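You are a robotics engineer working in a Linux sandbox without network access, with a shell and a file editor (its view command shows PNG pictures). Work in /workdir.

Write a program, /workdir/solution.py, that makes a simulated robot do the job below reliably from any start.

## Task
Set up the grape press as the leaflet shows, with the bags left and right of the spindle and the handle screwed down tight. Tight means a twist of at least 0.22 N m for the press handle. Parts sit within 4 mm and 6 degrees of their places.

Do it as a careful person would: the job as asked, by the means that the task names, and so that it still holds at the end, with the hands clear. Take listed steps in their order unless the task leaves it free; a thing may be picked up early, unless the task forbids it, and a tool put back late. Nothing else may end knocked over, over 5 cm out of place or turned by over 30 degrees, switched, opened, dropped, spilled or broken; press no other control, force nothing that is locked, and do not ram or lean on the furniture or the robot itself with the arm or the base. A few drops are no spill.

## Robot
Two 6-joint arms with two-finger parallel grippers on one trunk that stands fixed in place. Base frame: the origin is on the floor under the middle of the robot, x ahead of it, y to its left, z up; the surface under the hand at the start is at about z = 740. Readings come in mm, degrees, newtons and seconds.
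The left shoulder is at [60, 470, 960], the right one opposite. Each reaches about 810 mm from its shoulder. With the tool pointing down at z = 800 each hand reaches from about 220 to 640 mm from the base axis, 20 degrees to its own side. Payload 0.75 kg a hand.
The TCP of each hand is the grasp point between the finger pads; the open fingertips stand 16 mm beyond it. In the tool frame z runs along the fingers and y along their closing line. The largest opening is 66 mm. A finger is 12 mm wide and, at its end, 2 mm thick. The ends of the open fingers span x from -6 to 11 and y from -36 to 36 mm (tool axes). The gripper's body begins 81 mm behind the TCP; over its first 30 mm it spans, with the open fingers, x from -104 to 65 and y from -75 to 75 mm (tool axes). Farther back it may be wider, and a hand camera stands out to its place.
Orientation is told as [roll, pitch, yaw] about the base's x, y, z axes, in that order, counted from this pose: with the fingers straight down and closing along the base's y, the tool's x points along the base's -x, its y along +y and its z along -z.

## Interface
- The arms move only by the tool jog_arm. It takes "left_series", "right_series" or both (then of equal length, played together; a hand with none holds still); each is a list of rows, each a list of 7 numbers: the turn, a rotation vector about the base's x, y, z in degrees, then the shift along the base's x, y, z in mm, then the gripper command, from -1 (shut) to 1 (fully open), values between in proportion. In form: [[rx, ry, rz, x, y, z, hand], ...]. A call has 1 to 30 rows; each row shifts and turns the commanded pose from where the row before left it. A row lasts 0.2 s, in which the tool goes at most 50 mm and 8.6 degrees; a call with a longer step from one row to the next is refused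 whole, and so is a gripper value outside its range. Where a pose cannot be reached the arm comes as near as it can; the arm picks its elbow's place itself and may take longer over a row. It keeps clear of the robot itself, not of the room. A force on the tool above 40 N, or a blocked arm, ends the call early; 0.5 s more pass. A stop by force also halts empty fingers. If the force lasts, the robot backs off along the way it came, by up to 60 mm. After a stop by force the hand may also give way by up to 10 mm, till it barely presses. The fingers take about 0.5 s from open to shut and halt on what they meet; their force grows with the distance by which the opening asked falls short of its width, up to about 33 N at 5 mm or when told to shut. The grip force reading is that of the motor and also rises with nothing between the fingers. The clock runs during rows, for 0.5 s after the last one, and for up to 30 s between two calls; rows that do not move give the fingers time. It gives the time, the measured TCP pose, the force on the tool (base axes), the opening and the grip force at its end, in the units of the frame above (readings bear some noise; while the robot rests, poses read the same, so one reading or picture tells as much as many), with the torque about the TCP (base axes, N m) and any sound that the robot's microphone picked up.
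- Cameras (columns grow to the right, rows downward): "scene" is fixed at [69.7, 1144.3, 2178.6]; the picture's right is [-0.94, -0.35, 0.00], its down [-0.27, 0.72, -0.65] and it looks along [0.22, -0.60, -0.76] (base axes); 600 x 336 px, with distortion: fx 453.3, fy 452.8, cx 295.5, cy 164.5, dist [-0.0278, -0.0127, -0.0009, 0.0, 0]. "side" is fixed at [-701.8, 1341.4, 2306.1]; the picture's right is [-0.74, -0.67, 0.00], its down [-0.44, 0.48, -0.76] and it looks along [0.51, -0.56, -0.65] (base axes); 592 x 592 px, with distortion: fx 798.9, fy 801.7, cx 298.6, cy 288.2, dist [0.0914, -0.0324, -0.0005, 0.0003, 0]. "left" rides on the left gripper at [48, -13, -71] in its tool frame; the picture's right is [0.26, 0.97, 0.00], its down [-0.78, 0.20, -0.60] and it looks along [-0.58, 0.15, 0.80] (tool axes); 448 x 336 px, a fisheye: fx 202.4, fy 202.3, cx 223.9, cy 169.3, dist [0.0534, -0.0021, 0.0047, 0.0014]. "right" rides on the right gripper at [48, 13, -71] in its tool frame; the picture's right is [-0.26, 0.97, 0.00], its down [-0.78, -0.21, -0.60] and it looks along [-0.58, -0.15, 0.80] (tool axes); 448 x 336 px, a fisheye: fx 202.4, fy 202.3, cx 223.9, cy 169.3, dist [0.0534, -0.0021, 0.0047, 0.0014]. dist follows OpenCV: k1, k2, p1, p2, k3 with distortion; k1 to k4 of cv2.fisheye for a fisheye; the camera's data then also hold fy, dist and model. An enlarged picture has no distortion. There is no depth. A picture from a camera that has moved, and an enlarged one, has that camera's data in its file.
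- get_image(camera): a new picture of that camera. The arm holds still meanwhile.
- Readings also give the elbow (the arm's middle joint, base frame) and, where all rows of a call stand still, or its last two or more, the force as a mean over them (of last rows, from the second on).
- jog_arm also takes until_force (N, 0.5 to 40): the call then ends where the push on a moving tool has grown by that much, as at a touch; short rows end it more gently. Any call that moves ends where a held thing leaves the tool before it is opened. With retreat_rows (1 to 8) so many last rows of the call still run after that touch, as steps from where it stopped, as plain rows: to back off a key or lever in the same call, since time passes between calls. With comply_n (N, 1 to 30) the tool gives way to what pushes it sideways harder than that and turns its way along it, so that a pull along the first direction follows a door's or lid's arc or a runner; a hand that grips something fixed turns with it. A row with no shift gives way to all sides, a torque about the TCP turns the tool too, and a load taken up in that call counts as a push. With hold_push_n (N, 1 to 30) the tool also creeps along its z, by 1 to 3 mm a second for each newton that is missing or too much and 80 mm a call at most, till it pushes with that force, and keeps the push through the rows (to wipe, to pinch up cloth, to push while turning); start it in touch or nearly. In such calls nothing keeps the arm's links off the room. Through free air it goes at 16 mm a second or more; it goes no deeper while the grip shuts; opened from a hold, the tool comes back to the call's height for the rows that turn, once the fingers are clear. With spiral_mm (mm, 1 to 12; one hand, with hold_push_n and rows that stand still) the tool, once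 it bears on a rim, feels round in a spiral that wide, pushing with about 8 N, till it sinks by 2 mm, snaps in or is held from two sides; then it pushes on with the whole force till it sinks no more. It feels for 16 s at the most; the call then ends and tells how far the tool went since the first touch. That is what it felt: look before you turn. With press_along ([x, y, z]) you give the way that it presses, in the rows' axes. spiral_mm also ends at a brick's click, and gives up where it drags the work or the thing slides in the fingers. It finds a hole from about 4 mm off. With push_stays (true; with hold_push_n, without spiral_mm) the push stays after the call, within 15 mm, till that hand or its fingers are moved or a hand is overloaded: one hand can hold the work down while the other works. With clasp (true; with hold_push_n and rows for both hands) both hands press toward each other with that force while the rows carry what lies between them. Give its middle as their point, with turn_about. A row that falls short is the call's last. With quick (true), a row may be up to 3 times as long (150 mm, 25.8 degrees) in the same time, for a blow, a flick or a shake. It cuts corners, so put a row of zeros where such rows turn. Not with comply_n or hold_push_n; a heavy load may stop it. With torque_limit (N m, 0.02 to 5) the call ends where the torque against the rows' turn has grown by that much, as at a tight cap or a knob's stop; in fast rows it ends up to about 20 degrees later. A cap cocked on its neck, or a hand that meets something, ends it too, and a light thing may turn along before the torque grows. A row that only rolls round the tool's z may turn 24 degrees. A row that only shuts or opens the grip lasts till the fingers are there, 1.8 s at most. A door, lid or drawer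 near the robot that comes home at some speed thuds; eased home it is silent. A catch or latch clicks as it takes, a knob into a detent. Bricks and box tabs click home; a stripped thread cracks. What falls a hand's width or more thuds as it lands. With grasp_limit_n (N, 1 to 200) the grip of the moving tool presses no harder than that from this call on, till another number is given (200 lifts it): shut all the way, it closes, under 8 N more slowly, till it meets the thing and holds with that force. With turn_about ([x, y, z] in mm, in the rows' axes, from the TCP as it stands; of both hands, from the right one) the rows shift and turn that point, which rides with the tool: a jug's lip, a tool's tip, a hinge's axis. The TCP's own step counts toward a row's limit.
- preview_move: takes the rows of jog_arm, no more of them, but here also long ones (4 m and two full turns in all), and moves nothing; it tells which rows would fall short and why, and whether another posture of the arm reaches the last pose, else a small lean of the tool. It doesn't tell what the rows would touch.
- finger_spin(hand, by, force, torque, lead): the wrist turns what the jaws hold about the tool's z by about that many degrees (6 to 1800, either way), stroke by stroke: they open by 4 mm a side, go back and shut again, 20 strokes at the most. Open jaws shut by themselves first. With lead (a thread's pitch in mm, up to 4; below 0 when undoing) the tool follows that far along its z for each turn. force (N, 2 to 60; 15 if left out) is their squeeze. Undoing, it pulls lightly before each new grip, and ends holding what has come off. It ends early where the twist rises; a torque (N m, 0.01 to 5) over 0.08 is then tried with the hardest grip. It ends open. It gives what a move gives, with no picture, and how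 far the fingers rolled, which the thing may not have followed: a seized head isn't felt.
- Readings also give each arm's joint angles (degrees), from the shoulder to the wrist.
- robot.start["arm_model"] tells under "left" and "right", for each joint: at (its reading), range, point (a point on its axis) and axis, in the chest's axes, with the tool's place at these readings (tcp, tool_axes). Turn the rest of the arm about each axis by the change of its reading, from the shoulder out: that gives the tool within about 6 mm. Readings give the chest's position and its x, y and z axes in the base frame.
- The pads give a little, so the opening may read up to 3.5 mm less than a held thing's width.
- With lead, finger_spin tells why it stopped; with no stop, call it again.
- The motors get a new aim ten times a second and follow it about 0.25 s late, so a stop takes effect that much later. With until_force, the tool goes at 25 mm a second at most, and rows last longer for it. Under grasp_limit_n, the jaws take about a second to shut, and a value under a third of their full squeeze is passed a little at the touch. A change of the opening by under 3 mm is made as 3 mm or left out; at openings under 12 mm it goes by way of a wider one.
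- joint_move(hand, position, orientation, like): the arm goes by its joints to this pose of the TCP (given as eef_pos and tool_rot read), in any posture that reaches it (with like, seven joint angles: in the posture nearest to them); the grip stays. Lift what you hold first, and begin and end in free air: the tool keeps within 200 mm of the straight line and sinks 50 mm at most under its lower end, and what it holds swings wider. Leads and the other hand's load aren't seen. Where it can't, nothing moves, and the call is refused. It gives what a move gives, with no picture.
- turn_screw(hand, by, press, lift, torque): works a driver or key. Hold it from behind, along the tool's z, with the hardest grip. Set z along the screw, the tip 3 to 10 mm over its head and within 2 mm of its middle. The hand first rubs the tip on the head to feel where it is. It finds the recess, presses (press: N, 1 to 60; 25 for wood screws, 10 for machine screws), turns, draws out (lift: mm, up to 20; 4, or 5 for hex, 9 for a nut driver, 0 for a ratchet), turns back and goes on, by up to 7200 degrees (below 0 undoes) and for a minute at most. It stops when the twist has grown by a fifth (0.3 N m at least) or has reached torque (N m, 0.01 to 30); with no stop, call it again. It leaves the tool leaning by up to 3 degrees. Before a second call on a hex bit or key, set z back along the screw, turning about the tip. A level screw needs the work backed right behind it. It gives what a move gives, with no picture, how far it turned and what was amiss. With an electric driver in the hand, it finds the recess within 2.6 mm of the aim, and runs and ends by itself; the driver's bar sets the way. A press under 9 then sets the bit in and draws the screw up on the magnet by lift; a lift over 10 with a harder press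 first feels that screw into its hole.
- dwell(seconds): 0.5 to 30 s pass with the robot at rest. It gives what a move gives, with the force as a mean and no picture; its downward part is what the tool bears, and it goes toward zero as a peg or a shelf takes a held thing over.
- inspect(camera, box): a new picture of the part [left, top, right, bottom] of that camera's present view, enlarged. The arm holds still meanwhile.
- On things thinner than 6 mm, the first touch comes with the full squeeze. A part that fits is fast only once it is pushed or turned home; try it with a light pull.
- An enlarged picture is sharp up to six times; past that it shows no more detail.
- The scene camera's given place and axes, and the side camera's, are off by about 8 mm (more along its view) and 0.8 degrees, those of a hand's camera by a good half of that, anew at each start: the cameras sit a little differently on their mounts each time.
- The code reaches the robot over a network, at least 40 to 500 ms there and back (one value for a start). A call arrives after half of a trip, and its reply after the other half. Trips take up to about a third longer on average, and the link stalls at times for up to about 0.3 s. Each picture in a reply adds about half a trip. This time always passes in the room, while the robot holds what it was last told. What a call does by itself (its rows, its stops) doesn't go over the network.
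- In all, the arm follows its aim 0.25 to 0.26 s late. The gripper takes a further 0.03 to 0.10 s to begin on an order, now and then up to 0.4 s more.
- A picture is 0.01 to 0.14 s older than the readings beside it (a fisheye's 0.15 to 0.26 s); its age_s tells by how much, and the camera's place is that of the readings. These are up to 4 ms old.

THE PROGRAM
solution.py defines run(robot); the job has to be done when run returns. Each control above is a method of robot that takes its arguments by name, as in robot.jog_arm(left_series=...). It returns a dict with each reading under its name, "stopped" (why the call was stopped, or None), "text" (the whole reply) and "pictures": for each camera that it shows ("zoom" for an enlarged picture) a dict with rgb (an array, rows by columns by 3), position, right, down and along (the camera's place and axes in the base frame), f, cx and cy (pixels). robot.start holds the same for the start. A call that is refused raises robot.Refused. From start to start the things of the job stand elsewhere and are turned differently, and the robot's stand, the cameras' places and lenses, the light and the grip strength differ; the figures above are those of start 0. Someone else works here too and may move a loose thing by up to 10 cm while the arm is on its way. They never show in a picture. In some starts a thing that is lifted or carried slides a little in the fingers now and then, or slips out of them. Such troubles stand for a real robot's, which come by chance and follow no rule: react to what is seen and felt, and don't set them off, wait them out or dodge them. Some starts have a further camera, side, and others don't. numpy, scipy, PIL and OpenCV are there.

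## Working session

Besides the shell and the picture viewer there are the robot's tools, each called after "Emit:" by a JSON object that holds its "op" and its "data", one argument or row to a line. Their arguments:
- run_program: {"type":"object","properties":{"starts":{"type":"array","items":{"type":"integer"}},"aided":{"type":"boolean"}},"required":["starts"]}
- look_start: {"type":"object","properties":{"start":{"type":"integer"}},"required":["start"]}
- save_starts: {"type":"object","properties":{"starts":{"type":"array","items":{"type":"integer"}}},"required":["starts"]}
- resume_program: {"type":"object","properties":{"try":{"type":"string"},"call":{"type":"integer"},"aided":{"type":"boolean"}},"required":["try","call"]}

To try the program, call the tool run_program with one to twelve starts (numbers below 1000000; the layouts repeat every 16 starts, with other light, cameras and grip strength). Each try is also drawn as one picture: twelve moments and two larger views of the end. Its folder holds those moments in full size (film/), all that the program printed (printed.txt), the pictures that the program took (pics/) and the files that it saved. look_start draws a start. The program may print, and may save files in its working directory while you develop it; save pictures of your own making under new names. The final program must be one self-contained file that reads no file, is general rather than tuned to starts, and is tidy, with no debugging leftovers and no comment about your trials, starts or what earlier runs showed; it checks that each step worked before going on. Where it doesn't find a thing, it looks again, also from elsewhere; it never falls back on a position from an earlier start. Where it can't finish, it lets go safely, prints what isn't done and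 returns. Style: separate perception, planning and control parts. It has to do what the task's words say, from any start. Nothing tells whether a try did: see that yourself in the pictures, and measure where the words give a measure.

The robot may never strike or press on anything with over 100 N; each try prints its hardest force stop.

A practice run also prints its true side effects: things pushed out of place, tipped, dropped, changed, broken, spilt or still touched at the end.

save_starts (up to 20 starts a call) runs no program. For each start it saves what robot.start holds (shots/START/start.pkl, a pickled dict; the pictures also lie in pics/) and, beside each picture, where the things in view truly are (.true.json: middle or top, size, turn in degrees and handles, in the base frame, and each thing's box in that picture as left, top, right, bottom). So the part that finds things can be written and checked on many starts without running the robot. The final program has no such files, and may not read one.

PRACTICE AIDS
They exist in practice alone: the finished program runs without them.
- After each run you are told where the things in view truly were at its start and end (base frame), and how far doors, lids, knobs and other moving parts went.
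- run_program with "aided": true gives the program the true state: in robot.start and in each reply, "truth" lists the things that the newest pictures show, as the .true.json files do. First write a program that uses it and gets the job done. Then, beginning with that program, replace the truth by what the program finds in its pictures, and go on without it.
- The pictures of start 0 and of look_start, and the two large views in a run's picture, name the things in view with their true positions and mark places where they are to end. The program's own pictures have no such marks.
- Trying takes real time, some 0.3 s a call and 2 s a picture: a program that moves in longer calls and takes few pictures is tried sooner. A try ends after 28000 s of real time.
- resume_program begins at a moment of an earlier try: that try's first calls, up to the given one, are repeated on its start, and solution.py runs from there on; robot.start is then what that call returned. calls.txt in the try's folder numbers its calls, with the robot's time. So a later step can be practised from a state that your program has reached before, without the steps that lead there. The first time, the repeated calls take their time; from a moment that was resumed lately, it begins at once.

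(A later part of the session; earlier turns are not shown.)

```bash
cd /workdir; cat src/75_handling.py
```

```text
def raised(arm, pose, height=0.0):
    return solve_joints(arm.hand, shift(z=height) @ pose, JOINT_LOW[2])


def reachable_height(arm, pose, low, high):
    """The greatest height over a tool pose, between two, that is well within reach."""
    heights = np.linspace(low, high, 20)
    within = arm.model.room(solve_joints(arm.hand, np.array([shift(z=height) @ pose for height in heights]))) > 1
    return heights[within].max(initial=low)


def clearing_height(points, things, margin):
    """How far the points have to rise to pass over the things with a margin."""
    return max(0.0, Relief(things).depth(points, margin) + margin)


SETTLED = [0.7, 1.2, 0.7, 1, 1, 1]  # how far a load may have moved in the hand since it was last measured


class Handler:
    """Picks parts up and sets them down."""

    def __init__(self, cell):
        self.cell = cell

    def close_up(self, arm, thing, spread):
        """Measure a standing part with the camera of the hand that is over it. Returns the correction."""
        view = arm.picture(apply(thing.pose, thing.kind.corners), border=0.2)
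        view.screens = self.cell.screens(but=[thing])
        fit = best_fit(thing.kind, thing.pose, [view], spread, widenings=(1, 2))
        log('close', thing.kind.name, fit, thing.pose)  # DEV
        if fit.share < (0.35 if thing.in_place else 0.5):
            raise Trouble(f"the {thing.kind.name} is not where it was")
        correction, thing.pose = np.linalg.norm(fit.pose[:3, 3] - thing.pose[:3, 3]), fit.pose
        return correction

    def grip(self, thing, option):
        """Shut a hand on a part where it lies. Returns the arm and the part's pose in its tool frame."""
        cell, arm, grasp = self.cell, self.cell.arms[option.hand], option.grasp
        twist, opening = inverse(thing.pose) @ option.part_pose, min(grasp.width + option.gap, MAX_OPENING)

        def tool(height):
            return shift(z=height) @ thing.pose @ twist @ grasp.pose

        arm.open_to(opening)
        hover = clearing_height(apply(tool(0), GRIPPER[arm.hand].points(opening)), cell.things, 12)
        cell.travel(arm, raised(arm, tool(hover + 15)), [raised(arm, tool(0))])
        self.close_up(arm, thing, [0.4, 0.4, 3, 4, 4, 1.5])
        arm.settle(tool(hover - 6), PAD, 2.0)
        if self.close_up(arm, thing, [0.4, 0.4, 2, 2, 2, 1]) > 2:
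            arm.settle(tool(hover - 6), PAD, 2.0)
        over = clearing_height(apply(tool(0), GRIPPER[arm.hand].points(opening)), [thing], 10) - 5
        if hover - over > 12:
            for level in np.linspace(hover - 6, over, int((hover - over) / 30) + 2)[1:]:
                arm.settle(tool(level), PAD, 1.5)
        arm.settle(tool(6), PAD, 1.2)
        arm.settle(tool(0), PAD, 1.2, 1.5, tries=3)
        print('   at grasp', arm.miss(tool(0), PAD).round(1))  # DEV
        arm.open_to(0)
        print('   shut', arm.opening, 'for', round(grasp.width, 1), arm.miss(tool(0), PAD).round(1))  # DEV
        askew = angle_between(twist[:3, 2], UP) > 1
        if not grasp.width - 7 < arm.opening < grasp.width + (9 if askew else 4):
            arm.open_to(opening)
            raise Trouble(f"the fingers did not shut on the {thing.kind.name}")
        held = inverse(arm.pose()) @ thing.pose @ twist
        held[1, 3] = inverse(grasp.pose)[1, 3]
        return arm, held

    def take_hold(self, thing, option):
        thing.lost = True
        arm, held = self.grip(thing, option)
        self.cell.things.remove(thing)
        self.cell.vacated.append(thing)
        arm.load, arm.held_width = Thing(thing.kind, held), arm.opening
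        return arm

    def pick(self, thing, option):
        self.take_hold(thing, option).rise(30)

    def slide(self, thing, option, target):
        """Move a standing part by a few millimetres without taking it up."""
        correction = inverse(thing.pose) @ target
        arm = self.take_hold(thing, option)
        self.touch_down(arm, thing.pose @ correction, 1.0)
        self.let_go(arm, None, target, stands=True)

    def post_watcher(self, arm, poses):
        """Put the other hand's camera where it sees how the load, at the last of these poses, swivels in the fingers."""
        cell, watcher, kind = self.cell, self.cell.arms[OTHER[arm.hand]], arm.load.kind
        postures = [raised(arm, pose @ inverse(arm.load.pose)) for pose in poses]
        middle = apply(poses[-1], kind.middle)
        looks = look_postures(watcher.model, middle, [210, 280, 350], range(15, 60, 10))
        looks = np.vstack([watcher.joints(), looks[np.random.default_rng(0).permutation(len(looks))[:600]]])
        free = cell.space(watcher, postures[0]).free(looks, 30)
        for posture in [arm.joints(), *postures[1:]]:
            free &= cell.space(watcher, posture).apart(looks) > 30
        looks = looks[free][:60]
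        own, closing = arm.model.camera(postures[-1])[:3, 3], tool_pose(arm.hand, postures[-1])[:3, 1]
        screens = cell.screens(but=cell.arms.values()) + arm_solids(arm.hand, postures[-1], arm.opening)
        points = apply(poses[-1], kind.points)
        merits = []
        for joints in looks:
            view = watcher.blank_view(joints)
            seen = view.frames(view.project(points), 25)
            seen &= ~hidden(view.eye, points, screens + GRIPPER[watcher.hand].solids(tool_pose(watcher.hand, joints), watcher.opening), 0)
            sight = view.eye - middle
            across = np.sin(np.radians(angle_between(sight, own - middle))) * abs(unit(sight) @ closing)
            merits.append(np.sqrt(seen.mean()) * (0.15 + across) * 400 / (250 + np.linalg.norm(sight))
                          + 0.08 * np.allclose(joints, watcher.joints()))
        for joints in looks[np.argsort(merits)[:-4:-1]]:
            if np.allclose(joints, watcher.joints()) or cell.go(watcher, joints):
                return watcher
        return None

    def anchored_view(self, arm, points, but=()):
        """An enlarged picture whose camera pose is corrected by what that camera sees of the base."""
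        cell = self.cell
        whole = arm.picture(apply(cell.base, BASE.corners), border=0.02)
        view = arm.picture(points, wait=False)
        whole.screens = view.screens = cell.screens(but=cell.loose(BASE))
        fit = fit_pose(BASE, cell.base, [whole, view], [0.15, 0.15, 0.15, 1.2, 1.2, 1.2], shift(*points.mean(0)))
        log('anchor', arm.hand, fit, cell.base)  # DEV
        view.doubt = np.full(3, 1.2)
        if fit.share > 0.5 and fit.count > 25:
            view.pose, view.doubt = cell.base @ inverse(fit.pose) @ view.pose, np.hypot(1.5 * fit.doubt[3:], 0.25)
        view.screens = cell.screens(but=[*but, *(arm.load for arm in cell.arms.values())])
        return view

    def measure_load(self, arm, watcher, near, spread):
        """Find how the part lies in the hand, in pictures that also show the pose it is near."""
        kind = arm.load.kind
        points = np.vstack([apply(pose, kind.corners) for pose in (arm.load_pose(), near)])
        views = [self.anchored_view(eye, points) for eye in (arm, watcher) if eye]
        fit = best_fit(kind, arm.load_pose(), views, spread, arm.pose() @ shift(*PAD))
        log('held', kind.name, fit, arm.load_pose())  # DEV
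        if fit.share < 0.4:
            fit = best_fit(kind, arm.load_pose(), views, [8, 14, 5, 6, 4, 6], arm.pose() @ shift(*PAD), (1, 1, 2))
        if fit.share < 0.4:
            raise Trouble(f"the {kind.name} is not seen in the hand")
        slide = inverse(arm.load_pose()) @ fit.pose
        arm.load.pose = inverse(arm.pose()) @ fit.pose
        if angle_between(slide[:3, 2], UP) > 8 or np.linalg.norm(apply(slide, kind.middle) - kind.middle) > 11:
            raise Trouble(f"the {kind.name} has slid in the fingers")

    def peck(self, arm, mouth, deep):
        """Press the load lightly toward a pose at a mouth. Tells whether it sank that deep."""
        sunk = -1.0
        trail = [(arm.load_pose()[:3, 3] - mouth[:3, 3]).round(1)]  # DEV
        for push in (0, 3, 6, 6, 6):
            arm.glide(shift(z=-max(sunk + 2, 1)) @ mouth @ inverse(arm.load.pose), arm.load.pose[:3, 3], push=push)
            before, sunk = sunk, mouth[2, 3] - arm.load_pose()[2, 3]
            trail.append((arm.load_pose()[:3, 3] - mouth[:3, 3]).round(1))  # DEV
            if sunk > deep or (push == 6 and sunk < max(1.5, before + 0.4)):
                break
        print('   peck', 'IN ' if sunk > deep else 'out', *trail)  # DEV
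        return sunk > deep

    def enter(self, arm, watcher, place, target, deep):
        """Peck at a mouth until the load has sunk into it. Returns the target, moved to where it went in."""
        search, mouth = MouthSearch(), shift(z=place.mouth) @ target
        for attempt in range(24):
            if attempt % 3 == 0:
                self.measure_load(arm, watcher, shift(z=-10) @ mouth, SETTLED)
            aim = shift(*search.best_spot()) @ mouth
            arm.hold_load_at(shift(z=3.5) @ aim, 0.7, 2.0, tries=3)
            entered = self.peck(arm, aim, deep)
            landing = arm.load_pose()[:2, 3] - mouth[:2, 3]
            if entered:
                return shift(*landing) @ target
            search.missed_at(landing)
            arm.glide(shift(z=4.5) @ aim @ inverse(arm.load.pose), arm.load.pose[:3, 3])
        raise Trouble(f"the {place.kind.name} does not go in")

    def lower(self, arm, target, height, tolerance):
        """Take the load straight down to a height over a pose, in short steps."""
        start = arm.load_pose()[2, 3] - target[2, 3]
        for level in np.linspace(start, height, int(max(start - height, 0) / 22) + 2)[1:]:
            arm.hold_load_at(shift(z=level) @ target, tolerance, 4.0, tries=2)
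            print('   down', round(level), (arm.load_pose()[:3, 3] - target[:3, 3]).round(1))  # DEV

    def approach(self, arm, place, target):
        """Take the load to just over a place's mouth. Returns the hand that watches."""
        cell, entry = self.cell, place.detour @ target
        tool = entry @ inverse(arm.load.pose)
        points = np.vstack([apply(entry, place.kind.points), apply(tool, GRIPPER[arm.hand].points(arm.opening))])
        hover = max(clearing_height(points, cell.things, 10), place.mouth + 10)
        way = [target, shift(z=hover + 15) @ entry, shift(z=place.mouth + 10) @ target]
        watcher = self.post_watcher(arm, way) if place.mouth else None
        cell.travel(arm, raised(arm, tool, hover + 15), [raised(arm, tool)])
        self.measure_load(arm, watcher, shift(z=hover - 20) @ entry, [2, 4, 2, 3, 2, 3])
        arm.hold_load_at(shift(z=reachable_height(arm, entry @ inverse(arm.load.pose), place.mouth + 10, hover)) @ entry, 1.5)
        self.lower(arm, entry, place.mouth + 7, 1.5)
        return watcher

    def insert(self, arm, watcher, place, target, drop):
        """Put the load into a socket or onto the spindle, and take it down until it may be let go."""
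        guided = self.enter(arm, watcher, place, target, min(4.5, place.mouth - drop - 2))
        try:
            if place.play:
                self.lower(arm, target, drop + 1, 1.0)
            else:
                self.lower(arm, guided, drop + 1, 3.0)
        except Blocked:
            if arm.load_pose()[2, 3] - target[2, 3] > place.kind.most_drop + 1:
                raise

    def touch_down(self, arm, target, height):
        """Hold the load just over a floor; it may meet the floor a little early."""
        try:
            arm.hold_load_at(shift(z=height) @ target, 0.9, 1.6, tries=8)
        except Blocked:
            if np.linalg.norm(arm.load_pose()[:3, 3] - target[:3, 3]) > height + 5:
                raise

    def stand(self, arm, watcher, place, target, drop):
        """Take the load down to a place that does not guide it."""
        if place.mouth:
            self.measure_load(arm, watcher, shift(z=place.mouth) @ target, SETTLED)
            arm.hold_load_at(shift(z=place.mouth + 7) @ target, 1.2)
            self.lower(arm, target, drop + 7, 1.2)
            self.measure_load(arm, watcher, target, SETTLED)
        self.touch_down(arm, target, drop + 2)

    def set_down(self, arm, place, option):
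        """Take the load to a place and leave it there."""
        target = option.part_pose
        watcher = self.approach(arm, place, target)
        (self.insert if place.snug else self.stand)(arm, watcher, place, target, option.drop)
        self.let_go(arm, watcher if place.snug else None, target, stands=not place.snug)

    def let_go(self, arm, watcher, target, stands):
        print('   let go at', (arm.load_pose()[:3, 3] - target[:3, 3]).round(1))  # DEV
        thing = Thing(arm.load.kind, target)
        arm.load, thing.lost = None, True
        self.cell.things.append(thing)
        self.release(arm, thing)
        self.check(thing, filter(None, (arm, watcher)), [0.7, 0.7, 1.5, 1.5, 1.5, 1.5], stands)

    def release(self, arm, thing):
        """Open the hand and draw it up until the fingers are above the part."""
        arm.open_to(arm.opening + 2 + thing.kind.release_gap)
        height = clearing_height(apply(arm.pose(), GRIPPER[arm.hand].points(arm.opening)), [thing], 10)
        arm.glide(shift(z=height) @ arm.pose(), pace=5)

    def check(self, thing, eyes, spread, stands=False):
        """Measure, against the base, where a part has come to lie. One that stands should do so on its floor."""
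        views = [self.anchored_view(eye, apply(thing.pose, thing.kind.corners), but=[thing]) for eye in eyes]
        fit = best_fit(thing.kind, thing.pose, views, spread)
        if stands:
            level = best_fit(thing.kind, thing.pose, views, [0.05, 0.05, 3, 2.5, 2.5, 0.1], widenings=(1, 1, 2))
            fit = level if level.share > fit.share - 0.15 else fit
        log('placed', thing.kind.name, fit, thing.pose)  # DEV
        if fit.share < 0.4:
            raise Trouble(f"the {thing.kind.name} is not where it was put")
        thing.found_at(fit.pose)


def log(what, name, fit, prior):  # DEV
    print('  ', what, name, 'share %.2f n %d' % (fit.share, fit.count), 'd', (fit.pose[:3, 3] - prior[:3, 3]).round(1), rotation_vector(fit.pose @ inverse(prior)).round(1), 'err', None if getattr(fit, 'truth', None) is None else fit.truth.round(1), 'doubt', fit.doubt.round(1))  # DEV
```

```bash
cd /workdir; cat src/70_workcell.py src/77_winding.py src/45_detection.py
```

```text
class Workcell:
    """Both arms and what is known of the table."""

    def __init__(self, robot):
        self.arms = {hand: Arm(robot, hand) for hand in HANDS}
        self.things = [Thing(STAND, shift(z=TABLE_Z)), Thing(UNSEEN, shift(z=TABLE_Z))]
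        self.base = None
        self.vacated = []  # the things that were picked up, as they stood

    @property
    def models(self):
        return {hand: arm.model for hand, arm in self.arms.items()}

    def space(self, arm, other_joints=None):
        other = self.arms[OTHER[arm.hand]]
        things = self.things if self.base is None else self.things + [Thing(MOVED, self.base)]
        return Space(arm.model, things, other.balls(other_joints), arm.opening, arm.load)

    def go(self, arm, goal):
        """Go to a posture if there is a way while the other arm stays. Tells whether there was."""
        space = self.space(arm)
        up = not arm.synchronised and space.climb(arm.joints(), 20)
        if up:
            arm.play(arm.aims_through(arm.paced(up, 18) if len(up) > 1 else up))
            arm.synchronise()
        return any(map(arm.follow, itertools.islice(space.routes(arm.joints(), goal), 5)))

    def travel(self, arm, goal, later=()):
        """Go to a posture; the other arm makes way for it, and for the postures that come later."""
        if self.space(arm).apart(np.array([goal, *later])).min() > 20 and self.go(arm, goal):
            return
        self.park(self.arms[OTHER[arm.hand]])
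        if not self.go(arm, goal):
            raise Trouble(f"the {arm.hand} arm finds no free way")

    def park(self, arm):
        if np.abs(arm.joints() - PARKED).max() > 5 and not self.go(arm, PARKED):
            raise Trouble(f"the {arm.hand} arm finds no free way back")

    def recover(self):
        """After trouble, note a load that has gone, get the hands clear and make sure of their aims."""
        for arm in self.arms.values():
            arm.wait(1.0)
            if arm.load and arm.opening < arm.held_width - 6:
                fallen = Thing(arm.load.kind, upright(arm.load_pose(), TABLE_Z))
                arm.load, fallen.lost = None, True
                self.things.append(fallen)
            if not arm.load and arm.grip == -1:
                arm.open_to(arm.opening + 12)
            arm.regain_aim(0 if self.space(arm).free(arm.joints(), 15) else 30)

    def persist(self, step, attempts=3):
        """Do a step, and do it again after trouble."""
        for attempt in range(attempts):
            try:
                if attempt:
                    self.recover()
                return step()
            except Trouble as trouble:
                reason = str(trouble)
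                print(f"Trouble: {reason}.")
        raise GiveUp(reason)

    def screens(self, but=()):
        """All solids that may hide something."""
        owners = [thing for thing in self.things if len(thing.kind.edges) or thing.kind is STAND] + list(self.arms.values())
        solids = [solid for owner in owners if owner not in but for solid in owner.solids()]
        for arm in self.arms.values():
            if arm.load and arm.load not in but and arm not in but:
                solids += Thing(arm.load.kind, arm.load_pose()).solids()
        return solids

    def wake(self):
        """Bring both arms from wherever they stand to their own sides."""
        for arm in sorted(self.arms.values(), key=lambda arm: MIRROR[arm.hand] * arm.aim[1, 3]):
            arm.regain_aim(0)
            self.travel(arm, PARKED)

    def free_looks(self, arm, target, distances, margin, elevations=range(15, 90, 10)):
        postures = look_postures(arm.model, target, distances, elevations)
        postures = postures[np.random.default_rng(0).permutation(len(postures))[:900]]
        return postures[self.space(arm).free(postures, margin)]

    def sight_base(self, arm, rough):
        """Measure the base from where the arm is. While the arm's errors are unknown, find it first."""
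        pose, spread = self.base, [0.7, 0.7, 0.7, 4, 4, 4]
        if rough:
            middle = find_base(arm.picture())
            if middle is None:
                return None
            pose, spread = shift(middle[0], middle[1], TABLE_Z), [3.5, 3.5, 4.5, 9, 9, 10]
        view = arm.picture(apply(pose, BASE.solids[0].corners), border=0.12)
        view.screens = self.screens(but=self.loose(BASE))
        fits = [fit_pose(BASE, pose, [view], spread, pose @ shift(z=SOCKET_TOP))]
        while fits[-1].share < 0.7 and len(fits) < 4:
            pose = max(fits, key=lambda fit: fit.share).pose
            fits.append(fit_pose(BASE, pose, [view], [3, 3, 3, 4, 4, 7], pose @ shift(z=SOCKET_TOP)))
        fit = max(fits, key=lambda fit: fit.share)
        return Sighting(arm.hand, arm.readings, view, fit) if fit.share > 0.55 and fit.count > 150 else None

    def learn(self, sightings):
        start = shift(535, 0, TABLE_Z) if self.base is None else self.base
        models, self.base = calibrate(self.models, start, sightings)
        for hand, arm in self.arms.items():
            arm.model = models[hand]

    def calibrate_arms(self):
        """Look at the base from many postures, to learn where it is and how each arm misreads."""
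        sightings = []
        for hand, arm in self.arms.items():
            self.park(self.arms[OTHER[hand]])
            target = np.array([535, -50, TABLE_Z + 50]) if self.base is None else apply(self.base, [0, 0, 50])
            postures = self.free_looks(arm, target, [420], 60, [45, 55, 65])
            for posture in spread_postures(postures, 6):
                if self.go(arm, posture):
                    sightings += filter(None, [self.sight_base(arm, rough=True)])
                if any(sighting.hand == hand for sighting in sightings):
                    break
            else:
                raise Trouble("the base is not to be seen")
            self.learn(sightings)
            self.things[1:] = [Thing(CLUTTER, self.base), Thing(BASE, self.base), Thing(LEAFLET, self.base)]
            postures = self.free_looks(arm, apply(self.base, [0, 0, 50]), [240, 300, 380], 50, range(25, 80, 10))
            for posture in spread_postures(postures, 12):
                if self.go(arm, posture):
                    sightings += filter(None, [self.sight_base(arm, sum(s.hand == hand for s in sightings) < 4)])
                    self.learn(sightings)
            if sum(sighting.hand == hand for sighting in sightings) < 6:
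                raise Trouble(f"the {hand} camera does not see the base well")
            self.park(arm)
        self.things[1:] = [Thing(CLUTTER, self.base), Thing(BASE, self.base), Thing(LEAFLET, self.base)]

    def check_base(self):
        """Look whether the base has been pushed aside; if so, what sits in it has gone along."""
        arm, steps = min(self.arms.values(), key=lambda arm: bool(arm.load)), []
        postures = self.free_looks(arm, apply(self.base, [0, 0, 50]), [300, 380], 40, range(25, 70, 10))
        for posture in spread_postures(postures, 3):
            sighting = self.go(arm, posture) and self.sight_base(arm, rough=False)
            if sighting:
                steps.append(step_between(self.base, arm.blank_view().pose @ sighting.seen @ shift(z=-SOCKET_TOP)))
        self.park(arm)
        _, _, yaw, x, y, _ = np.median(steps, 0) if len(steps) > 1 else np.zeros(6)
        print('   base check', np.round(steps, 1))  # DEV
        if np.hypot(x, y) > 2 or abs(yaw) > 1.5:
            before, self.base = self.base, shift(x, y) @ self.base @ turn(2, yaw)
            for thing in self.things:
                if thing.kind is BASE or thing.in_place:
                    thing.pose = self.base @ inverse(before) @ thing.pose

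    def overlook(self, arm, target, distances, turn_away=0):
        """A wide picture of a place, from as steeply above as the arm can manage."""
        postures = self.free_looks(arm, target, distances, 30, range(35, 95, 10))
        steepness = -unit(target - arm.model.camera(postures)[:, :3, 3])[:, 2]
        order = np.argsort(np.abs(postures - arm.joints()).max(1) / 600 - steepness)
        if not any(self.go(arm, posture) for posture in postures[np.roll(order, -turn_away)[:15:5]]):
            return None
        view = arm.picture()
        view.screens = [solid for any_arm in self.arms.values() for solid in any_arm.solids()]
        return view

    def overlook_table(self, turn_away=0):
        views = []
        for hand, arm in self.arms.items():
            self.park(self.arms[OTHER[hand]])
            for x, y in ((-110, 420), (110, 420), (110, 200), (-110, 200), (-190, 30)):
                views.append(self.overlook(arm, apply(self.base, [x, -MIRROR[hand] * y, 0]), [340, 400], turn_away))
            self.park(arm)
        return [view for view in views if view]

    def others(self, thing):
        return [other for other in self.things if other is not thing]

    def loose(self, kind):
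        return [thing for thing in self.things if thing.kind is kind and not thing.in_place]

    def survey(self):
        """Find all the parts on the table; look again from other postures while any is missing."""
        wanted = {FULL_RACK: 1, BAG: 2, HOOP: 1, BOARD: 1, SPACER: 2, WASHER: 1, HANDLE: 1}
        views, middle = [], self.base[:2, 3]
        for turn_away in (0, 12, 40):
            views += self.overlook_table(turn_away)
            found = [Thing(BASE, self.base)]
            for kind, count in wanted.items():
                screens = [solid for thing in found for solid in thing.solids()]
                fits = spot(kind, [view.behind(screens) for view in views], middle - [310, 650], middle + [290, 650], count)
                found += [Thing(kind, fit.pose) for fit in fits]
            if len(found) == 1 + sum(wanted.values()):
                break
        else:
            missing = [kind.name for kind, count in wanted.items() if sum(thing.kind is kind for thing in found) < count]
            raise Trouble("not found: " + ", ".join(missing))
        rack = found.pop(1).pose
        self.things = [Thing(STAND, shift(z=TABLE_Z)), Thing(LEAFLET, self.base), Thing(RACK, rack), *found]
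        self.things += [Thing(STAVE, rack @ slot) for slot in RACK_SLOTS]

    def find_again(self, thing, guesses):
        """Look for a part at some poses, then round them from several sides, then all over the table.

        Returns the arm that has it in view, if one has.
        """
        screens = self.screens(but=[thing, *self.arms.values()])
        last, views = thing.middle(), []

        def search(middle, reach):
            seen = [view.behind(screens) for view in views]
            fits = [best_fit(thing.kind, pose, seen, [0.4, 0.4, 3, 3, 3, 1], widenings=[1]) for pose in guesses]
            fits = [fit for fit in fits if fit.share > 0.65 and fit.count > 25]
            fits = fits or spot(thing.kind, seen, middle[:2] - reach, middle[:2] + reach)
            if fits:
                log('again', thing.kind.name, max(fits, key=lambda fit: fit.share), thing.pose)  # DEV
                thing.found_at(max(fits, key=lambda fit: fit.share).pose)
            return bool(fits)

        nearer, farther = sorted(self.arms.values(), key=lambda arm: np.linalg.norm(SHOULDER[arm.hand] - last))
        for arm, turn_away in ((nearer, 0), (nearer, 25), (farther, 0)):
            self.park(self.arms[OTHER[arm.hand]])
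            views += filter(None, [self.overlook(arm, last, [280, 350], turn_away)])
            if views and search(last, 180):
                return arm
        self.park(farther)
        views += self.overlook_table()
        if not search(self.base[:3, 3], np.array([310, 650])):
            raise GiveUp(f"the {thing.kind.name} is not to be found standing on the table")
        return None


class Winder:
    """Screws the handle down: half turns with a bar between the open fingers, then small steps with the bar pinched.

    A handle that resists pries the pinching fingers apart, which shows a twist that the noisy torque reading may not.
    """
    STRIDE, BACK = 7.0, 46.0  # degrees per row, and how far the fingers draw back between strokes
    PLAY = 12.0  # degrees by which the bar trails the open fingers
    SHALLOW = 4.0  # how far the fingers draw back to have the bar between their pads
    PINCH_FROM = 80.0  # degrees before the seat
    PRIED, TIGHT = 1.5, 0.4  # millimetres of opening; N m as read, give or take 0.15 N m of the joints' friction

    def __init__(self, handler, handle, seat):
        self.handler, self.cell, self.handle, self.seat = handler, handler.cell, handle, seat
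        self.crank = Crank(self.cell.models, self.cell.base)
        self.arm = self.cell.arms[self.crank.hand]

    def screwed(self, angle):
        """The handle's pose after so many more degrees."""
        return shift(z=-THREAD_PITCH * angle / 360) @ self.handle.pose @ turn(2, -angle)

    def angle_left(self):
        """Degrees to go until the handle meets the washer."""
        return 360 * (self.handle.pose[2, 3] - self.seat) / THREAD_PITCH

    def fork(self, sweep, back=0.0):
        return shift(z=0.25 * back) @ self.crank.tool(sweep, self.handle.pose[2, 3], 0.85 * back)

    def sweeps(self, start, end):
        return np.linspace(start, end, int(abs(end - start) / self.STRIDE) + 2)[1:]

    def look(self, doubt=8.0):
        """Measure how far the handle has turned; it stays on the spindle."""
        self.handler.check(self.handle, [self.arm], [0.7, 0.7, doubt, 1, 1, 1.2])
        self.handle.pose = shift(*self.crank.axis[:2], self.handle.pose[2, 3]) @ turn(2, heading(self.handle.pose[:, 0]))
        print('   handle z %.1f sweep %.0f yaw %.0f' % (self.handle.pose[2, 3], self.crank.handle_sweep(self.handle.pose), heading(self.handle.pose[:, 0])), 'call', self.arm.robot.n)  # DEV

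    def straddle(self, back=0.0):
        """Put the open fingers round the bar that is to be pushed next. Returns its sweep."""
        start = self.crank.handle_sweep(self.handle.pose)
        self.arm.settle(self.fork(start, 25), Crank.FORK, 2.0, tries=2)
        self.arm.settle(self.fork(start, back), Crank.FORK, 1.5, 1.5, tries=3)
        return start

    def draw_back(self, sweep):
        """Leave the bar at a sweep, go over the one that is to be pushed next and look."""
        way_back = self.sweeps(sweep, self.crank.handle_sweep(self.handle.pose))
        self.arm.trace([self.fork(sweep, back) for back in (self.SHALLOW, self.SHALLOW, 10, 22, 34, self.BACK)]
                       + [self.fork(sweep, self.BACK) for sweep in way_back])
        self.look()

    def push(self, most):
        """Up to half a turn with the open fingers."""
        start = self.straddle()
        self.arm.trace([self.fork(sweep) for sweep in self.sweeps(start, min(Crank.LAST, start + most + self.PLAY))])
        end = self.crank.sweep(self.arm.pose()) - self.PLAY
        self.handle.pose = self.screwed(end - start)
        self.draw_back(end)

    def pinch(self):
        """Up to half a turn with the bar pinched. Returns the twist that it took, if the handle got tight."""
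        arm = self.arm
        aim = reached = self.straddle(self.SHALLOW)
        arm.open_to(0)
        width, twist, tight = arm.opening, 0.0, False
        print('   pinch', width, arm.finger_force)  # DEV
        while aim < Crank.LAST and not tight:
            aim += 5 if aim - reached < 7 else 3
            arm.trace([self.fork(aim, self.SHALLOW)])
            before, reached = reached, self.crank.sweep(arm.pose())
            self.handle.pose = self.screwed(reached - before)
            print('    sweep %.0f got %.1f' % (aim, reached), 'open', arm.opening, arm.moment, arm.force, arm.miss(self.fork(aim, self.SHALLOW), Crank.FORK).round(1), PROBE(arm))  # DEV
            if not 4 < arm.opening < 17 or aim - reached > 30:
                raise Trouble("the handle does not follow the fingers")
            width, twist = min(width, arm.opening), arm.moment[2]
            tight = arm.opening - width > self.PRIED * (1 if twist > self.TIGHT else 2)
        arm.trace([self.fork(reached, self.SHALLOW)])
        arm.open_to(Crank.OPENING)
        self.draw_back(reached)
        return twist if tight else None

    def tighten(self):
        """Returns the twist with which the handle ends."""
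        arm, crank = self.arm, self.crank
        arm.open_to(crank.OPENING)
        later = [raised(arm, self.fork(sweep)) for sweep in self.sweeps(crank.FIRST, crank.LAST)]
        self.cell.travel(arm, raised(arm, self.fork(crank.handle_sweep(self.handle.pose), self.BACK + 10)), later)
        self.look(20)
        for _ in range(16):
            if self.angle_left() > self.PINCH_FROM:
                self.push(self.angle_left() - self.PINCH_FROM / 2)
            elif (twist := self.pinch()) is not None:
                return twist
        raise Trouble("the handle does not get tight")


def find_base(view):
    """Rough place of the base's middle: the big red disc. None if the view shows none."""
    rgb = view.smooth + 6
    red = (rgb[..., 0] > 1.8 * rgb[..., 1]) & (rgb[..., 0] > 1.6 * rgb[..., 2]) & (rgb[..., 2] > 0.62 * rgb[..., 1])
    x, y = np.mgrid[250:800:4, -450:450:4]
    places = np.dstack([x, y, np.full(x.shape, TABLE_Z + 50)])
    radius = 4 * np.hypot(*np.mgrid[-32:33, -32:33])
    template = (radius < 104) - 0.5 * ((radius >= 112) & (radius < 128))
    match = cv2.filter2D(sample(red.astype(np.float32), view.project(places)), -1, template / (radius < 104).sum(),
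                         borderType=cv2.BORDER_CONSTANT)
    return places.reshape(-1, 3)[match.argmax()] if match.max() > 0.4 else None


class Look:
    """A part's tint (see View.tints), how much that varies, and two heights between which it is a prism."""

    def __init__(self, tint, spread, levels):
        self.tint, self.spread, self.levels = np.float32(tint), np.float32(spread), levels

    def likeness(self, view):
        return np.clip(2 - np.linalg.norm((view.tints - self.tint) / self.spread, axis=-1), 0, 1)


LOOKS = {FULL_RACK: Look((0.22, -0.40, -0.4), (0.14, 0.22, 1.2), (4, 20)),
         STAVE: Look((0.30, -0.50, -0.5), (0.11, 0.18, 1.2), (35, 105)),
         BAG: Look((0.34, 0.27, -0.7), (0.18, 0.16, 1.2), (10, 62)),
         HOOP: Look((0.0, 0.0, -1.1), (0.12, 0.12, 0.42), (17, 21)),
         BOARD: Look((0.24, -0.38, 0.0), (0.10, 0.13, 1.0), (3, 11)),
         SPACER: Look((0.30, -0.23, -0.5), (0.10, 0.11, 1.0), (4, 21)),
         WASHER: Look((0.13, -0.66, 0.1), (0.14, 0.22, 1.2), (3, 8)),
         HANDLE: Look((0.68, -0.05, -0.7), (0.28, 0.15, 1.2), (16, 20))}
PLAN_CELL = 3.0


def plan_of(look, views, cells):
    """For each cell of the table, how much the column over it has this look; 0.3 where none sees it."""
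    total, weight = np.full(cells.shape[:2], 0.003), np.full(cells.shape[:2], 0.01)
    for view in views:
        pixels = [view.project(cells + level * UP) for level in look.levels]
        seen = np.min([sample(view.clear, p) * view.frames(p) for p in pixels], 0) > 0.9
        likeness = look.likeness(view)
        total += seen * np.min([sample(likeness, p) for p in pixels], 0)
        weight += seen
    return (total / weight).astype(np.float32)


def footprint_template(kind, pose):
    """Weights that reward a plan for filling the part's footprint and for leaving its surround empty."""
    half = int((kind.radius + 18) / PLAN_CELL)
    mask = np.zeros((2 * half + 1,) * 2, np.uint8)
    for solid in kind.solids:
        corners = apply(pose, solid.corners)[:, 1::-1] / PLAN_CELL + half
        cv2.fillConvexPoly(mask, cv2.convexHull(np.round(16 * corners).astype(np.int32)), 1, shift=4)
    surround = cv2.dilate(mask, cv2.getStructuringElement(cv2.MORPH_ELLIPSE, (9, 9))) - mask
    return (mask / mask.sum() - 0.7 * (surround / surround.sum())).astype(np.float32)


def spot(kind, views, low, high, count=1):
    """Up to count parts of a kind that stand on the table within a rectangle, as fits, best first."""
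    x, y = np.mgrid[low[0]:high[0]:PLAN_CELL, low[1]:high[1]:PLAN_CELL]
    cells = np.dstack([x, y, np.full(x.shape, TABLE_Z)])
    plan = plan_of(LOOKS[kind], views, cells)
    turns = turn(2, np.arange(0, 360 / kind.symmetry, 15 if kind.round else 7.5))
    scores = np.array([cv2.filter2D(plan, -1, footprint_template(kind, pose), borderType=cv2.BORDER_CONSTANT)
                       for pose in turns])
    found = []
    while len(found) < count and scores.max() > 0.3:
        which, i, j = np.unravel_index(scores.argmax(), scores.shape)
        fit = fit_pose(kind, shift(*cells[i, j]) @ turns[which], views, [0.01, 0.01, 6, 4, 4, 0.01])
        fit.score = scores.max()  # DEV
        scores[:, np.hypot(x - x[i, j], y - y[i, j]) < max(45, 0.9 * kind.radius)] = 0
        if fit.share > 0.3:
            found.append(fit)
    return found


class Sighting:
    """The base as one hand's camera saw it at known joint readings."""

    def __init__(self, hand, readings, view, fit):
        self.hand, self.readings = hand, readings
        self.seen = inverse(view.pose) @ fit.pose @ shift(z=SOCKET_TOP)
        self.doubt = np.hypot(fit.doubt, [0.07] * 3 + [0.4] * 3)


def calibrate(models, base, sightings):
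    """The arm models and the base's pose that explain the sightings best."""
    def unpack(x):
        fitted = {hand: ArmModel(hand, models[hand].nominal_mount, x[18 * i:18 * i + 18] * ArmModel.SPREAD)
                  for i, hand in enumerate(HANDS)}
        return fitted, shift(x[36], x[37], TABLE_Z) @ turn(2, x[38])

    def residuals(x):
        fitted, pose = unpack(x)
        rows = []
        for hand, model in fitted.items():
            own = [sighting for sighting in sightings if sighting.hand == hand]
            if own:
                cameras = model.camera(model.true_joints(np.array([sighting.readings for sighting in own])))
                miss = inverse(pose @ shift(z=SOCKET_TOP)) @ cameras @ np.array([sighting.seen for sighting in own])
                rows.append(np.c_[rotation_vector(miss), miss[:, :3, 3]] / [sighting.doubt for sighting in own])
        return np.r_[np.vstack(rows).ravel(), x[:36], x[38] / 3]

    x = np.r_[np.concatenate([models[hand].errors / ArmModel.SPREAD for hand in HANDS]), base[:2, 3], heading(base[:, 0])]
    x = robust_fit(residuals, x, 6 * len(sightings), scale=30, iterations=2)
    x = robust_fit(residuals, x, 6 * len(sightings), scale=3, iterations=2)
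    return unpack(x)
```

```bash
cd /workdir; cat src/50_planning.py; cat dev/exp.py
```

```text
# ======================================================================================
# Planning
# ======================================================================================

class Relief:
    """Height map of the things on the table, widened by a safety margin."""
    CELL, ORIGIN, SIZE = 1.5, np.array([100.0, -900.0]), (640, 1200)

    def __init__(self, things):
        self.heights = np.full(self.SIZE, TABLE_Z, np.float32)
        bodies = [apply(pose, solid.corners) for thing in things for solid, pose in thing.solids()]
        for corners in sorted(bodies, key=lambda corners: corners[:, 2].max()):
            cells = (corners[:, :2] - self.ORIGIN)[:, ::-1] / self.CELL
            outline = cv2.convexHull(np.round(16 * cells).astype(np.int32))
            cv2.fillConvexPoly(self.heights, outline, float(corners[:, 2].max()), shift=4)
        self.widened = {0: self.heights}

    def depth(self, points, margin):
        """How far the deepest point of each set lies under the surface (negative: above it)."""
        cells = int(round(margin / self.CELL))
        if cells not in self.widened:
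            disc = cv2.getStructuringElement(cv2.MORPH_ELLIPSE, (2 * cells + 1,) * 2)
            self.widened[cells] = cv2.dilate(self.heights, disc)
        index = np.clip((points[..., :2] - self.ORIGIN) / self.CELL + 0.5, 0, np.subtract(self.SIZE, 1)).astype(int)
        return (self.widened[cells][index[..., 0], index[..., 1]] - points[..., 2]).max(-1)


class Space:
    """Where one arm, with what it holds, can go among the things and beside the other arm."""

    def __init__(self, model, things, other_balls, opening, load=None):
        self.model, self.hand, self.other_balls = model, model.hand, other_balls
        self.relief, self.rng = Relief(things), np.random.default_rng(0)
        self.seen_relief = Relief([thing for thing in things if len(thing.kind.edges)])
        shape = GRIPPER[self.hand]
        self.points, self.load_balls = shape.points(opening)[shape.sparse], np.empty((0, 4))
        if load:
            self.points = np.vstack([self.points, apply(load.pose, load.kind.points)])
            self.load_balls = np.append(load.middle(), load.kind.radius)[None]

    def apart(self, joints):
        """Gap to the other arm."""
        centres, radii = arm_balls(self.hand, joints, self.load_balls)
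        other_centres, other_radii = self.other_balls
        gaps = np.linalg.norm(centres[..., None, :] - other_centres, axis=-1) - radii[:, None] - other_radii
        return gaps.min((-1, -2))

    def free(self, joints, margin):
        frames = arm_frames(self.hand, joints)
        return ((self.relief.depth(apply(frames[-1], self.points), margin) < -margin)
                & (self.relief.depth(apply(frames[2], FOREARM_POINTS), margin) < -margin)
                & (self.apart(joints) > margin))

    def connects(self, start, goal, margin):
        steps = int(np.abs(goal - start).max() * 12 / margin) + 2
        return all(self.free(np.linspace(start, goal, count), margin).all() for count in (6, steps))

    def climb(self, joints, margin, slant=0.0):
        """Postures up from the given one until the hand is in free air, or None.

        With a slant the higher ones draw back toward the robot, which gets the hand away from the leaflet.
        """
        pose, rungs = tool_pose(self.hand, joints), [joints]
        least_room = min(-5, self.model.room(joints) - 3)
        for height in np.arange(10, 330, 10):
            if self.free(rungs[-1], margin):
                return rungs
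            back = slant * max(0, height - 70)
            rungs.append(solve_joints(self.hand, shift(x=-back, z=height) @ pose, min(JOINT_LOW[2], joints[2])))
            if self.model.room(rungs[-1]) < least_room or np.abs(rungs[-1] - rungs[-2]).max() > 25:
                break
            if self.apart(rungs[-1]) < min(10, self.apart(joints) - 3):
                break
            if back and self.seen_relief.depth(apply(tool_pose(self.hand, rungs[-1]), self.points), 9) > -9:
                break
        return None if slant else self.climb(joints, margin, slant=0.8)

    def crossings(self, start, goal, margin):
        """Free paths between two free postures, as lists of corners, short ones first."""
        if self.connects(start, goal, margin):
            yield [start, goal]
        weights = np.array([3, 3, 2.5, 1, 1, 0.6])
        for corners, scatter in ((1, 18), (1, 40), (2, 25), (2, 45)):
            along = np.sort(self.rng.uniform(0, 1, (400, corners, 1)), axis=1)
            vias = start + along * (goal - start) + self.rng.normal(size=(400, corners, 6)) * scatter / weights ** 0.5
            vias = np.clip(vias, JOINT_LOW + 5, JOINT_HIGH - 5)
            paths = [[start, *via, goal] for via in vias[self.free(vias, margin + 10).all(1)]]
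            paths.sort(key=lambda path: np.linalg.norm(np.diff(path, axis=0) * weights, axis=1).sum())
            for path in paths[:60]:
                if all(self.connects(a, b, margin) for a, b in zip(path, path[1:])):
                    yield path
                    break

    def routes(self, start, goal):
        """Routes, best first. Each is the way up, the way across and the way down, as lists of postures."""
        for margin in (24, 12) if self.apart(goal) > 10 else ():
            up, down = self.climb(start, margin), self.climb(goal, margin)
            for across in self.crossings(up[-1], down[-1], margin) if up and down else ():
                yield up, across, down[::-1]


def look_postures(model, target, distances, elevations=range(15, 90, 10)):
    """Postures whose camera has the target in the part of its picture that the fingers leave free."""
    sight = unit(np.array([-0.24, -CAMERA_ON_TOOL[model.hand][1] / 200, 1.0]))
    to_tool = screw(np.r_[np.degrees(np.cross(sight, UP)), 0, 0, 0]) @ shift(*-CAMERA_ON_TOOL[model.hand])
    azimuth, elevation, roll = (grid.ravel() for grid in np.meshgrid(range(0, 360, 12), elevations, range(0, 360, 20)))
    aims = shift(*target) @ turn(2, azimuth) @ turn(1, -90 - elevation) @ turn(2, roll)
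    joints = solve_joints(model.hand, np.vstack([aims @ shift(z=-distance) @ to_tool for distance in distances]))
    return joints[model.room(joints) > 7]


def spread_postures(postures, count):
    """So many of the postures, as unlike each other as can be, in an order that keeps the way short."""
    if len(postures) <= count:
        return postures
    scaled = postures / np.maximum(postures.std(0), 1)
    chosen = [int(np.argmin(np.linalg.norm(scaled - scaled.mean(0), axis=1)))]
    while len(chosen) < count:
        chosen.append(int(np.linalg.norm(scaled[:, None] - scaled[chosen], axis=2).min(1).argmax()))
    tour = [chosen.pop(0)]
    while chosen:
        tour.append(chosen.pop(int(np.abs(postures[chosen] - postures[tour[-1]]).max(1).argmin())))
    return postures[tour]


class Option:
    """One hand with one grasp at one pose of a part.

    Drop is how far above that pose the hand has to let go, and gap how much wider than the part the fingers open.
    """

    def __init__(self, hand, grasp, part_pose, cost, drop, gap):
        self.hand, self.grasp, self.part_pose, self.cost, self.drop, self.gap = hand, grasp, part_pose, cost, drop, gap

    def tool(self):
        return self.part_pose @ self.grasp.pose


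def posture_cost(model, joints):
    """Grows toward the ends of the joints' ranges, most toward the stretched elbow, and where things went wrong."""
    stretch = np.maximum(0, 1 - (joints[..., 2] - JOINT_LOW[2]) / 35)
    awkward = sum(np.exp(-(np.linalg.norm(joints - posture, axis=-1) / 25) ** 2) for posture in model.awkward)
    return np.maximum(0, 1 - model.room(joints) / 20) ** 2 + stretch ** 2 + awkward


def hand_options(model, grasps, poses, relief, gaps, most_drop, lift):
    """For each grasp the best of the part's poses at which this hand can use it, or None.

    The fingers need room between two gaps. The hand has to make the shift lift, and to go roughly up from there.
    """
    hand, poses = model.hand, np.array(poses)
    tools = poses[None] @ np.array([grasp.pose for grasp in grasps])[:, None]
    joints, highest, lifted = (solve_joints(hand, move @ tools) for move in (np.eye(4), shift(z=most_drop), lift))
    raised = solve_joints(hand, shift(z=max(120 - lift[2, 3], 40)) @ lift @ tools, JOINT_LOW[2])
    room, most_room = model.room(joints), model.room(highest)
    usable = (np.maximum(room, most_room) >= 0) & (model.room(lifted) >= 0) & (model.room(raised) >= -3)
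    usable &= np.abs(raised - joints).max(-1) < 75
    least_drops = most_drop * np.clip(-room / np.maximum(most_room - room, 1e-6), 0, 1)
    postures = np.maximum(posture_cost(model, joints), posture_cost(model, lifted))
    postures += 0.15 * angle_between(poses[:, :3, 2], UP)
    result = []
    for index, grasp in enumerate(grasps):
        best, points = None, GRIPPER[hand].swept(*np.minimum(np.add(grasp.width, gaps), MAX_OPENING))
        for which in sorted(np.flatnonzero(usable[index]), key=postures[index].__getitem__):
            cost = grasp.cost + postures[index, which]
            if best and cost >= best.cost:
                break
            placed = apply(tools[index, which], points)
            drop = max(least_drops[index, which], relief.depth(placed, 1.5) + 0.5)
            if drop > most_drop:
                continue
            if relief.depth(apply(arm_frames(hand, joints[index, which])[2], FOREARM_POINTS), 15) > -10:
                continue
            crowding = sum(np.clip(relief.depth(placed[points[:, 2] < -10], margin) + margin - drop, 0, 12)
                           for margin in (3, 6))
            cost += 0.08 * drop + 0.05 * crowding
            if not best or cost < best.cost:
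                best = Option(hand, grasp, poses[which], cost, drop, gaps[1])
        result.append(best)
    return result


class Situation:
    """The arms' models and the things that stand round a part."""

    def __init__(self, models, kind, others):
        self.models, self.kind, self.others = models, kind, others
        self.relief = Relief(others)

    def alike(self, poses):
        return [pose @ twist for pose in poses for twist in self.kind.turns]

    def picks(self, pose, leans=(0,), gap=None):
        """Options to take the part up; one that is taken askew is tipped by the grip."""
        pivot = shift(z=self.kind.height - 15)
        poses = self.alike([pose @ pivot @ turn(1, lean) @ inverse(pivot) for lean in leans])
        relief, gaps = Relief(self.others + [Thing(self.kind, pose)]), [gap or self.kind.pick_gap] * 2
        return [option for model in self.models.values()
                for option in hand_options(model, self.kind.grasps, poses, relief, gaps, 0, shift(z=35))]

    def drop_offs(self, place, grasps=None, hands=HANDS):
        """Options to set the part down."""
        kind = self.kind
        height = max(self.relief.depth(apply(place.detour @ place.pose, kind.points), 4), place.mouth) + 10
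        lift = place.detour @ shift(z=height)
        most_drop, gaps = kind.most_drop if place.mouth else 3, (-2, kind.release_gap)
        return [option for hand in hands for option in hand_options(
            self.models[hand], grasps or kind.grasps, self.alike(place.poses), self.relief, gaps, most_drop, lift)]


class Carry:
    """One hand takes a thing up with one option and sets it down at a place with another."""

    def __init__(self, thing, place, pick, drop_off):
        self.thing, self.place, self.pick, self.drop_off = thing, place, pick, drop_off
        self.cost = pick.cost + drop_off.cost


def carries(thing, place, picks, drop_offs):
    return [Carry(thing, place, pick, drop_off) for pick, drop_off in zip(picks, drop_offs) if pick and drop_off]


def cheapest(choices):
    return min(choices, key=lambda choice: choice.cost, default=None)


def table_rests(kind, base, things, count=14):
    """Free places on the table, well spread, those near the robot's middle first."""
    relief, yaws = Relief(things), turn(2, np.arange(0, 360 / kind.symmetry, 30))
    spots = [shift(x, y, TABLE_Z) for x in base[0, 3] + np.arange(kind.radius - 240, 150, 20) for y in range(-520, 521, 20)]
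    spots.sort(key=lambda spot: np.hypot(spot[0, 3] - 250, spot[1, 3]))
    chosen, rests = [], []
    for spot in spots:
        if len(chosen) < count and all(np.linalg.norm(spot - other) > 55 for other in chosen):
            free = relief.depth(apply(spot @ yaws, kind.points), 15) < 1
            if free.mean() > 0.3:
                chosen.append(spot)
                rests += [Place(kind, spot @ yaw) for yaw in yaws[free]]
    return rests


def plan_carry(models, things, candidates, place, rests):
    """The next carry that gets one of the candidates to the place, by way of a rest if that is safer."""
    kind, now = place.kind, Situation(models, place.kind, things)
    without = {thing: Situation(models, kind, [other for other in things if other is not thing]) for thing in candidates}
    for leans in dict.fromkeys([(0,), kind.leans]):
        picks = {thing: without[thing].picks(thing.pose, leans) for thing in candidates}
        best = cheapest(carry for thing in candidates
                        for carry in carries(thing, place, picks[thing], without[thing].drop_offs(place)))
        least, drop_offs = best.cost if best else np.inf, now.drop_offs(place)
        for rest in rests() if least > 2.2 and any(map(any, picks.values())) else ():
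            second = cheapest(carries(None, place, now.picks(rest.pose), drop_offs))
            if second and second.cost + 1 < least:
                down = now.drop_offs(rest)
                first = cheapest(carry for thing in candidates for carry in carries(thing, rest, picks[thing], down))
                if first and first.cost + second.cost + 1 < least:
                    best, least = first, first.cost + second.cost + 1
        if best:
            return best
    return None


def plan_drop_off(arm, things, places):
    """The best of the places for what an arm holds, as it holds it, and how to set it down there; or None."""
    now = Situation({arm.hand: arm.model}, arm.load.kind, things)
    grasp = Grasp(inverse(arm.load.pose), arm.opening + 2)
    choices = [(place, *now.drop_offs(place, [grasp], [arm.hand])) for place in places]
    return min((choice for choice in choices if choice[1]), key=lambda choice: choice[1].cost, default=None)


class Crank:
    """Half turns of the handle, with one of its bars between the fingers of the nearer hand.

    A sweep is that bar's clockwise angle round the spindle, counted from the direction of the shoulder.
    """
    RADIUS, FIRST, LAST = 34.0, -105.0, 100.0
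    FORK, OPENING = np.array([1.5, 0.0, 5.0]), 25.0  # where the bar lies in the tool frame, and the gap for it

    def __init__(self, models, base):
        self.axis = base[:3, 3]
        self.hand = min(HANDS, key=lambda hand: np.linalg.norm(SHOULDER[hand] - self.axis))
        self.near = heading(SHOULDER[self.hand] - self.axis)
        for self.tilt in range(10, 50, 2):
            poses = [self.tool(sweep, self.axis[2] + SPINDLE_TIP, back) for sweep in (self.FIRST, self.LAST) for back in (0, 45)]
            if models[self.hand].room(solve_joints(self.hand, np.array(poses))).min() > 12:
                break

    def tool(self, sweep, level, back=0.0):
        """The tool's pose at a sweep when the handle's underside is at a level, drawn back along the fingers."""
        bar = polar(1.0, self.near - sweep)
        along = polar(-np.sin(np.radians(self.tilt)), self.near, -np.cos(np.radians(self.tilt)))
        closing = unit(np.cross(along, bar))
        pose = shift(*self.axis[:2] + self.RADIUS * bar[:2], level + BAR_HEIGHT)
        pose[:3, :3] = np.c_[np.cross(closing, along), closing, along]
        return pose @ shift(*-self.FORK) @ shift(z=-back)

    def sweep(self, tool):
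        return wrap(self.near - heading(apply(tool, self.FORK) - self.axis))

    def handle_sweep(self, handle):
        """The sweep of the bar that is to be pushed next."""
        return (self.near - heading(handle[:3, 0]) - self.FIRST) % 180 + self.FIRST

    def onward(self, sweep):
        return polar(1.0, self.near - sweep - 90)


class MouthSearch:
    """Where a mouth is likely to be, given the spots at which a part has landed on its rim."""

    def __init__(self):
        self.spots = np.dstack(np.mgrid[-4:4.1:0.25, -4:4.1:0.25])
        radius = np.linalg.norm(self.spots, axis=-1)
        self.belief = np.exp(-0.5 * (radius / 0.7) ** 2) + 0.04 * np.exp(-0.5 * (radius / 2) ** 2)

    def missed_at(self, spot):
        self.belief *= 1 - 0.75 / (1 + (np.abs(self.spots - spot).max(-1) / 0.9) ** 4)

    def best_spot(self):
        return self.spots.reshape(-1, 2)[cv2.GaussianBlur(self.belief, (0, 0), 3).argmax()]
from lib import *
import lib, harness as H, traceback, time, os, re, sys, contextlib
def start_number(): return int(re.search(r'start(\d+)',os.getcwd()).group(1))
def truth(robot,word):
    print('   TRUTH',[(t['name'],t['centre'],t['yaw'],t.get('tilt')) for t in robot.truth or [] if word in t['name']])
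@contextlib.contextmanager
def session(robot,tail=2):
    """logs go to log.txt; only the last lines are printed"""
    out=sys.stdout; sys.stdout=open('log.txt','w',buffering=1)
    try: yield H.Proxy(robot)
    except Exception: traceback.print_exc(file=sys.stdout)
    finally:
        H.dump(); sys.stdout.close(); sys.stdout=out
        print(''.join(l[:160].rstrip()+'\n' for l in open('log.txt').readlines()[::-1][:tail][::-1]))
def begin(robot):
    c=Workcell(robot); c.wake(); c.calibrate_arms(); print('base',c.base[:3,3].round(1)); c.survey(); H.save('survey',robot,c); return c
def parts(robot,c,indices):
    a=Assembly(c); places=leaflet_places(c.base)
    for i in indices:
        print('==',i)
        a.install(places[i],lambda:a.rests(places[i].kind,places[i+1:]))
        H.save(f'done{i}',robot,c)
    return a
def checkpoints(robot):
    lib.CHECKPOINT=lambda name,a: H.save(name,robot,a)
def full(robot):
    with session(robot) as robot:
        checkpoints(robot); lib.run(robot)
def resume(robot,path,fix=None):
    with session(robot) as robot:
        checkpoints(robot); a=H.load(path,robot)
        if isinstance(a,Workcell):
            c=a; a=Assembly(c); a.done=[t for t in c.things if t.in_place]
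        a.failures,a.option=0,None
        if not hasattr(a.cell,'vacated'): a.cell.vacated=[]
        for arm in a.cell.arms.values():
            arm.model.awkward=[]; arm.synchronised=getattr(arm,'synchronised',True)
        if fix: fix(a)
        try: a.build(); print('The press is set up.')
        except (Trouble,GiveUp) as e: print('Not done',e)
        a.cell.persist(a.withdraw)
def late(robot,run,ck,call,fix=None):
    """resume at a call after a checkpoint: the last installed thing is taken from the last fit before it"""
    def patch(a):
        u=H.U(open(f'/workdir/runs/{run}/fits.pk','rb')); u.robot=None
        a.done[-1].pose=[f for f in u.load() if f['n']<=call and f['kind'] is a.done[-1].kind][-1]['fit']
        for arm in a.cell.arms.values():
            arm.robot.n=call; arm.take_readings(robot.start); arm.aim=arm.resting_aim(); arm.synchronised=False; arm.trim[:]=0
            arm.grip=2*arm.opening/66-1
        truth(arm.robot,'bag')
        if fix: fix(a)
    resume(robot,f'{run}/{ck}',patch)
```

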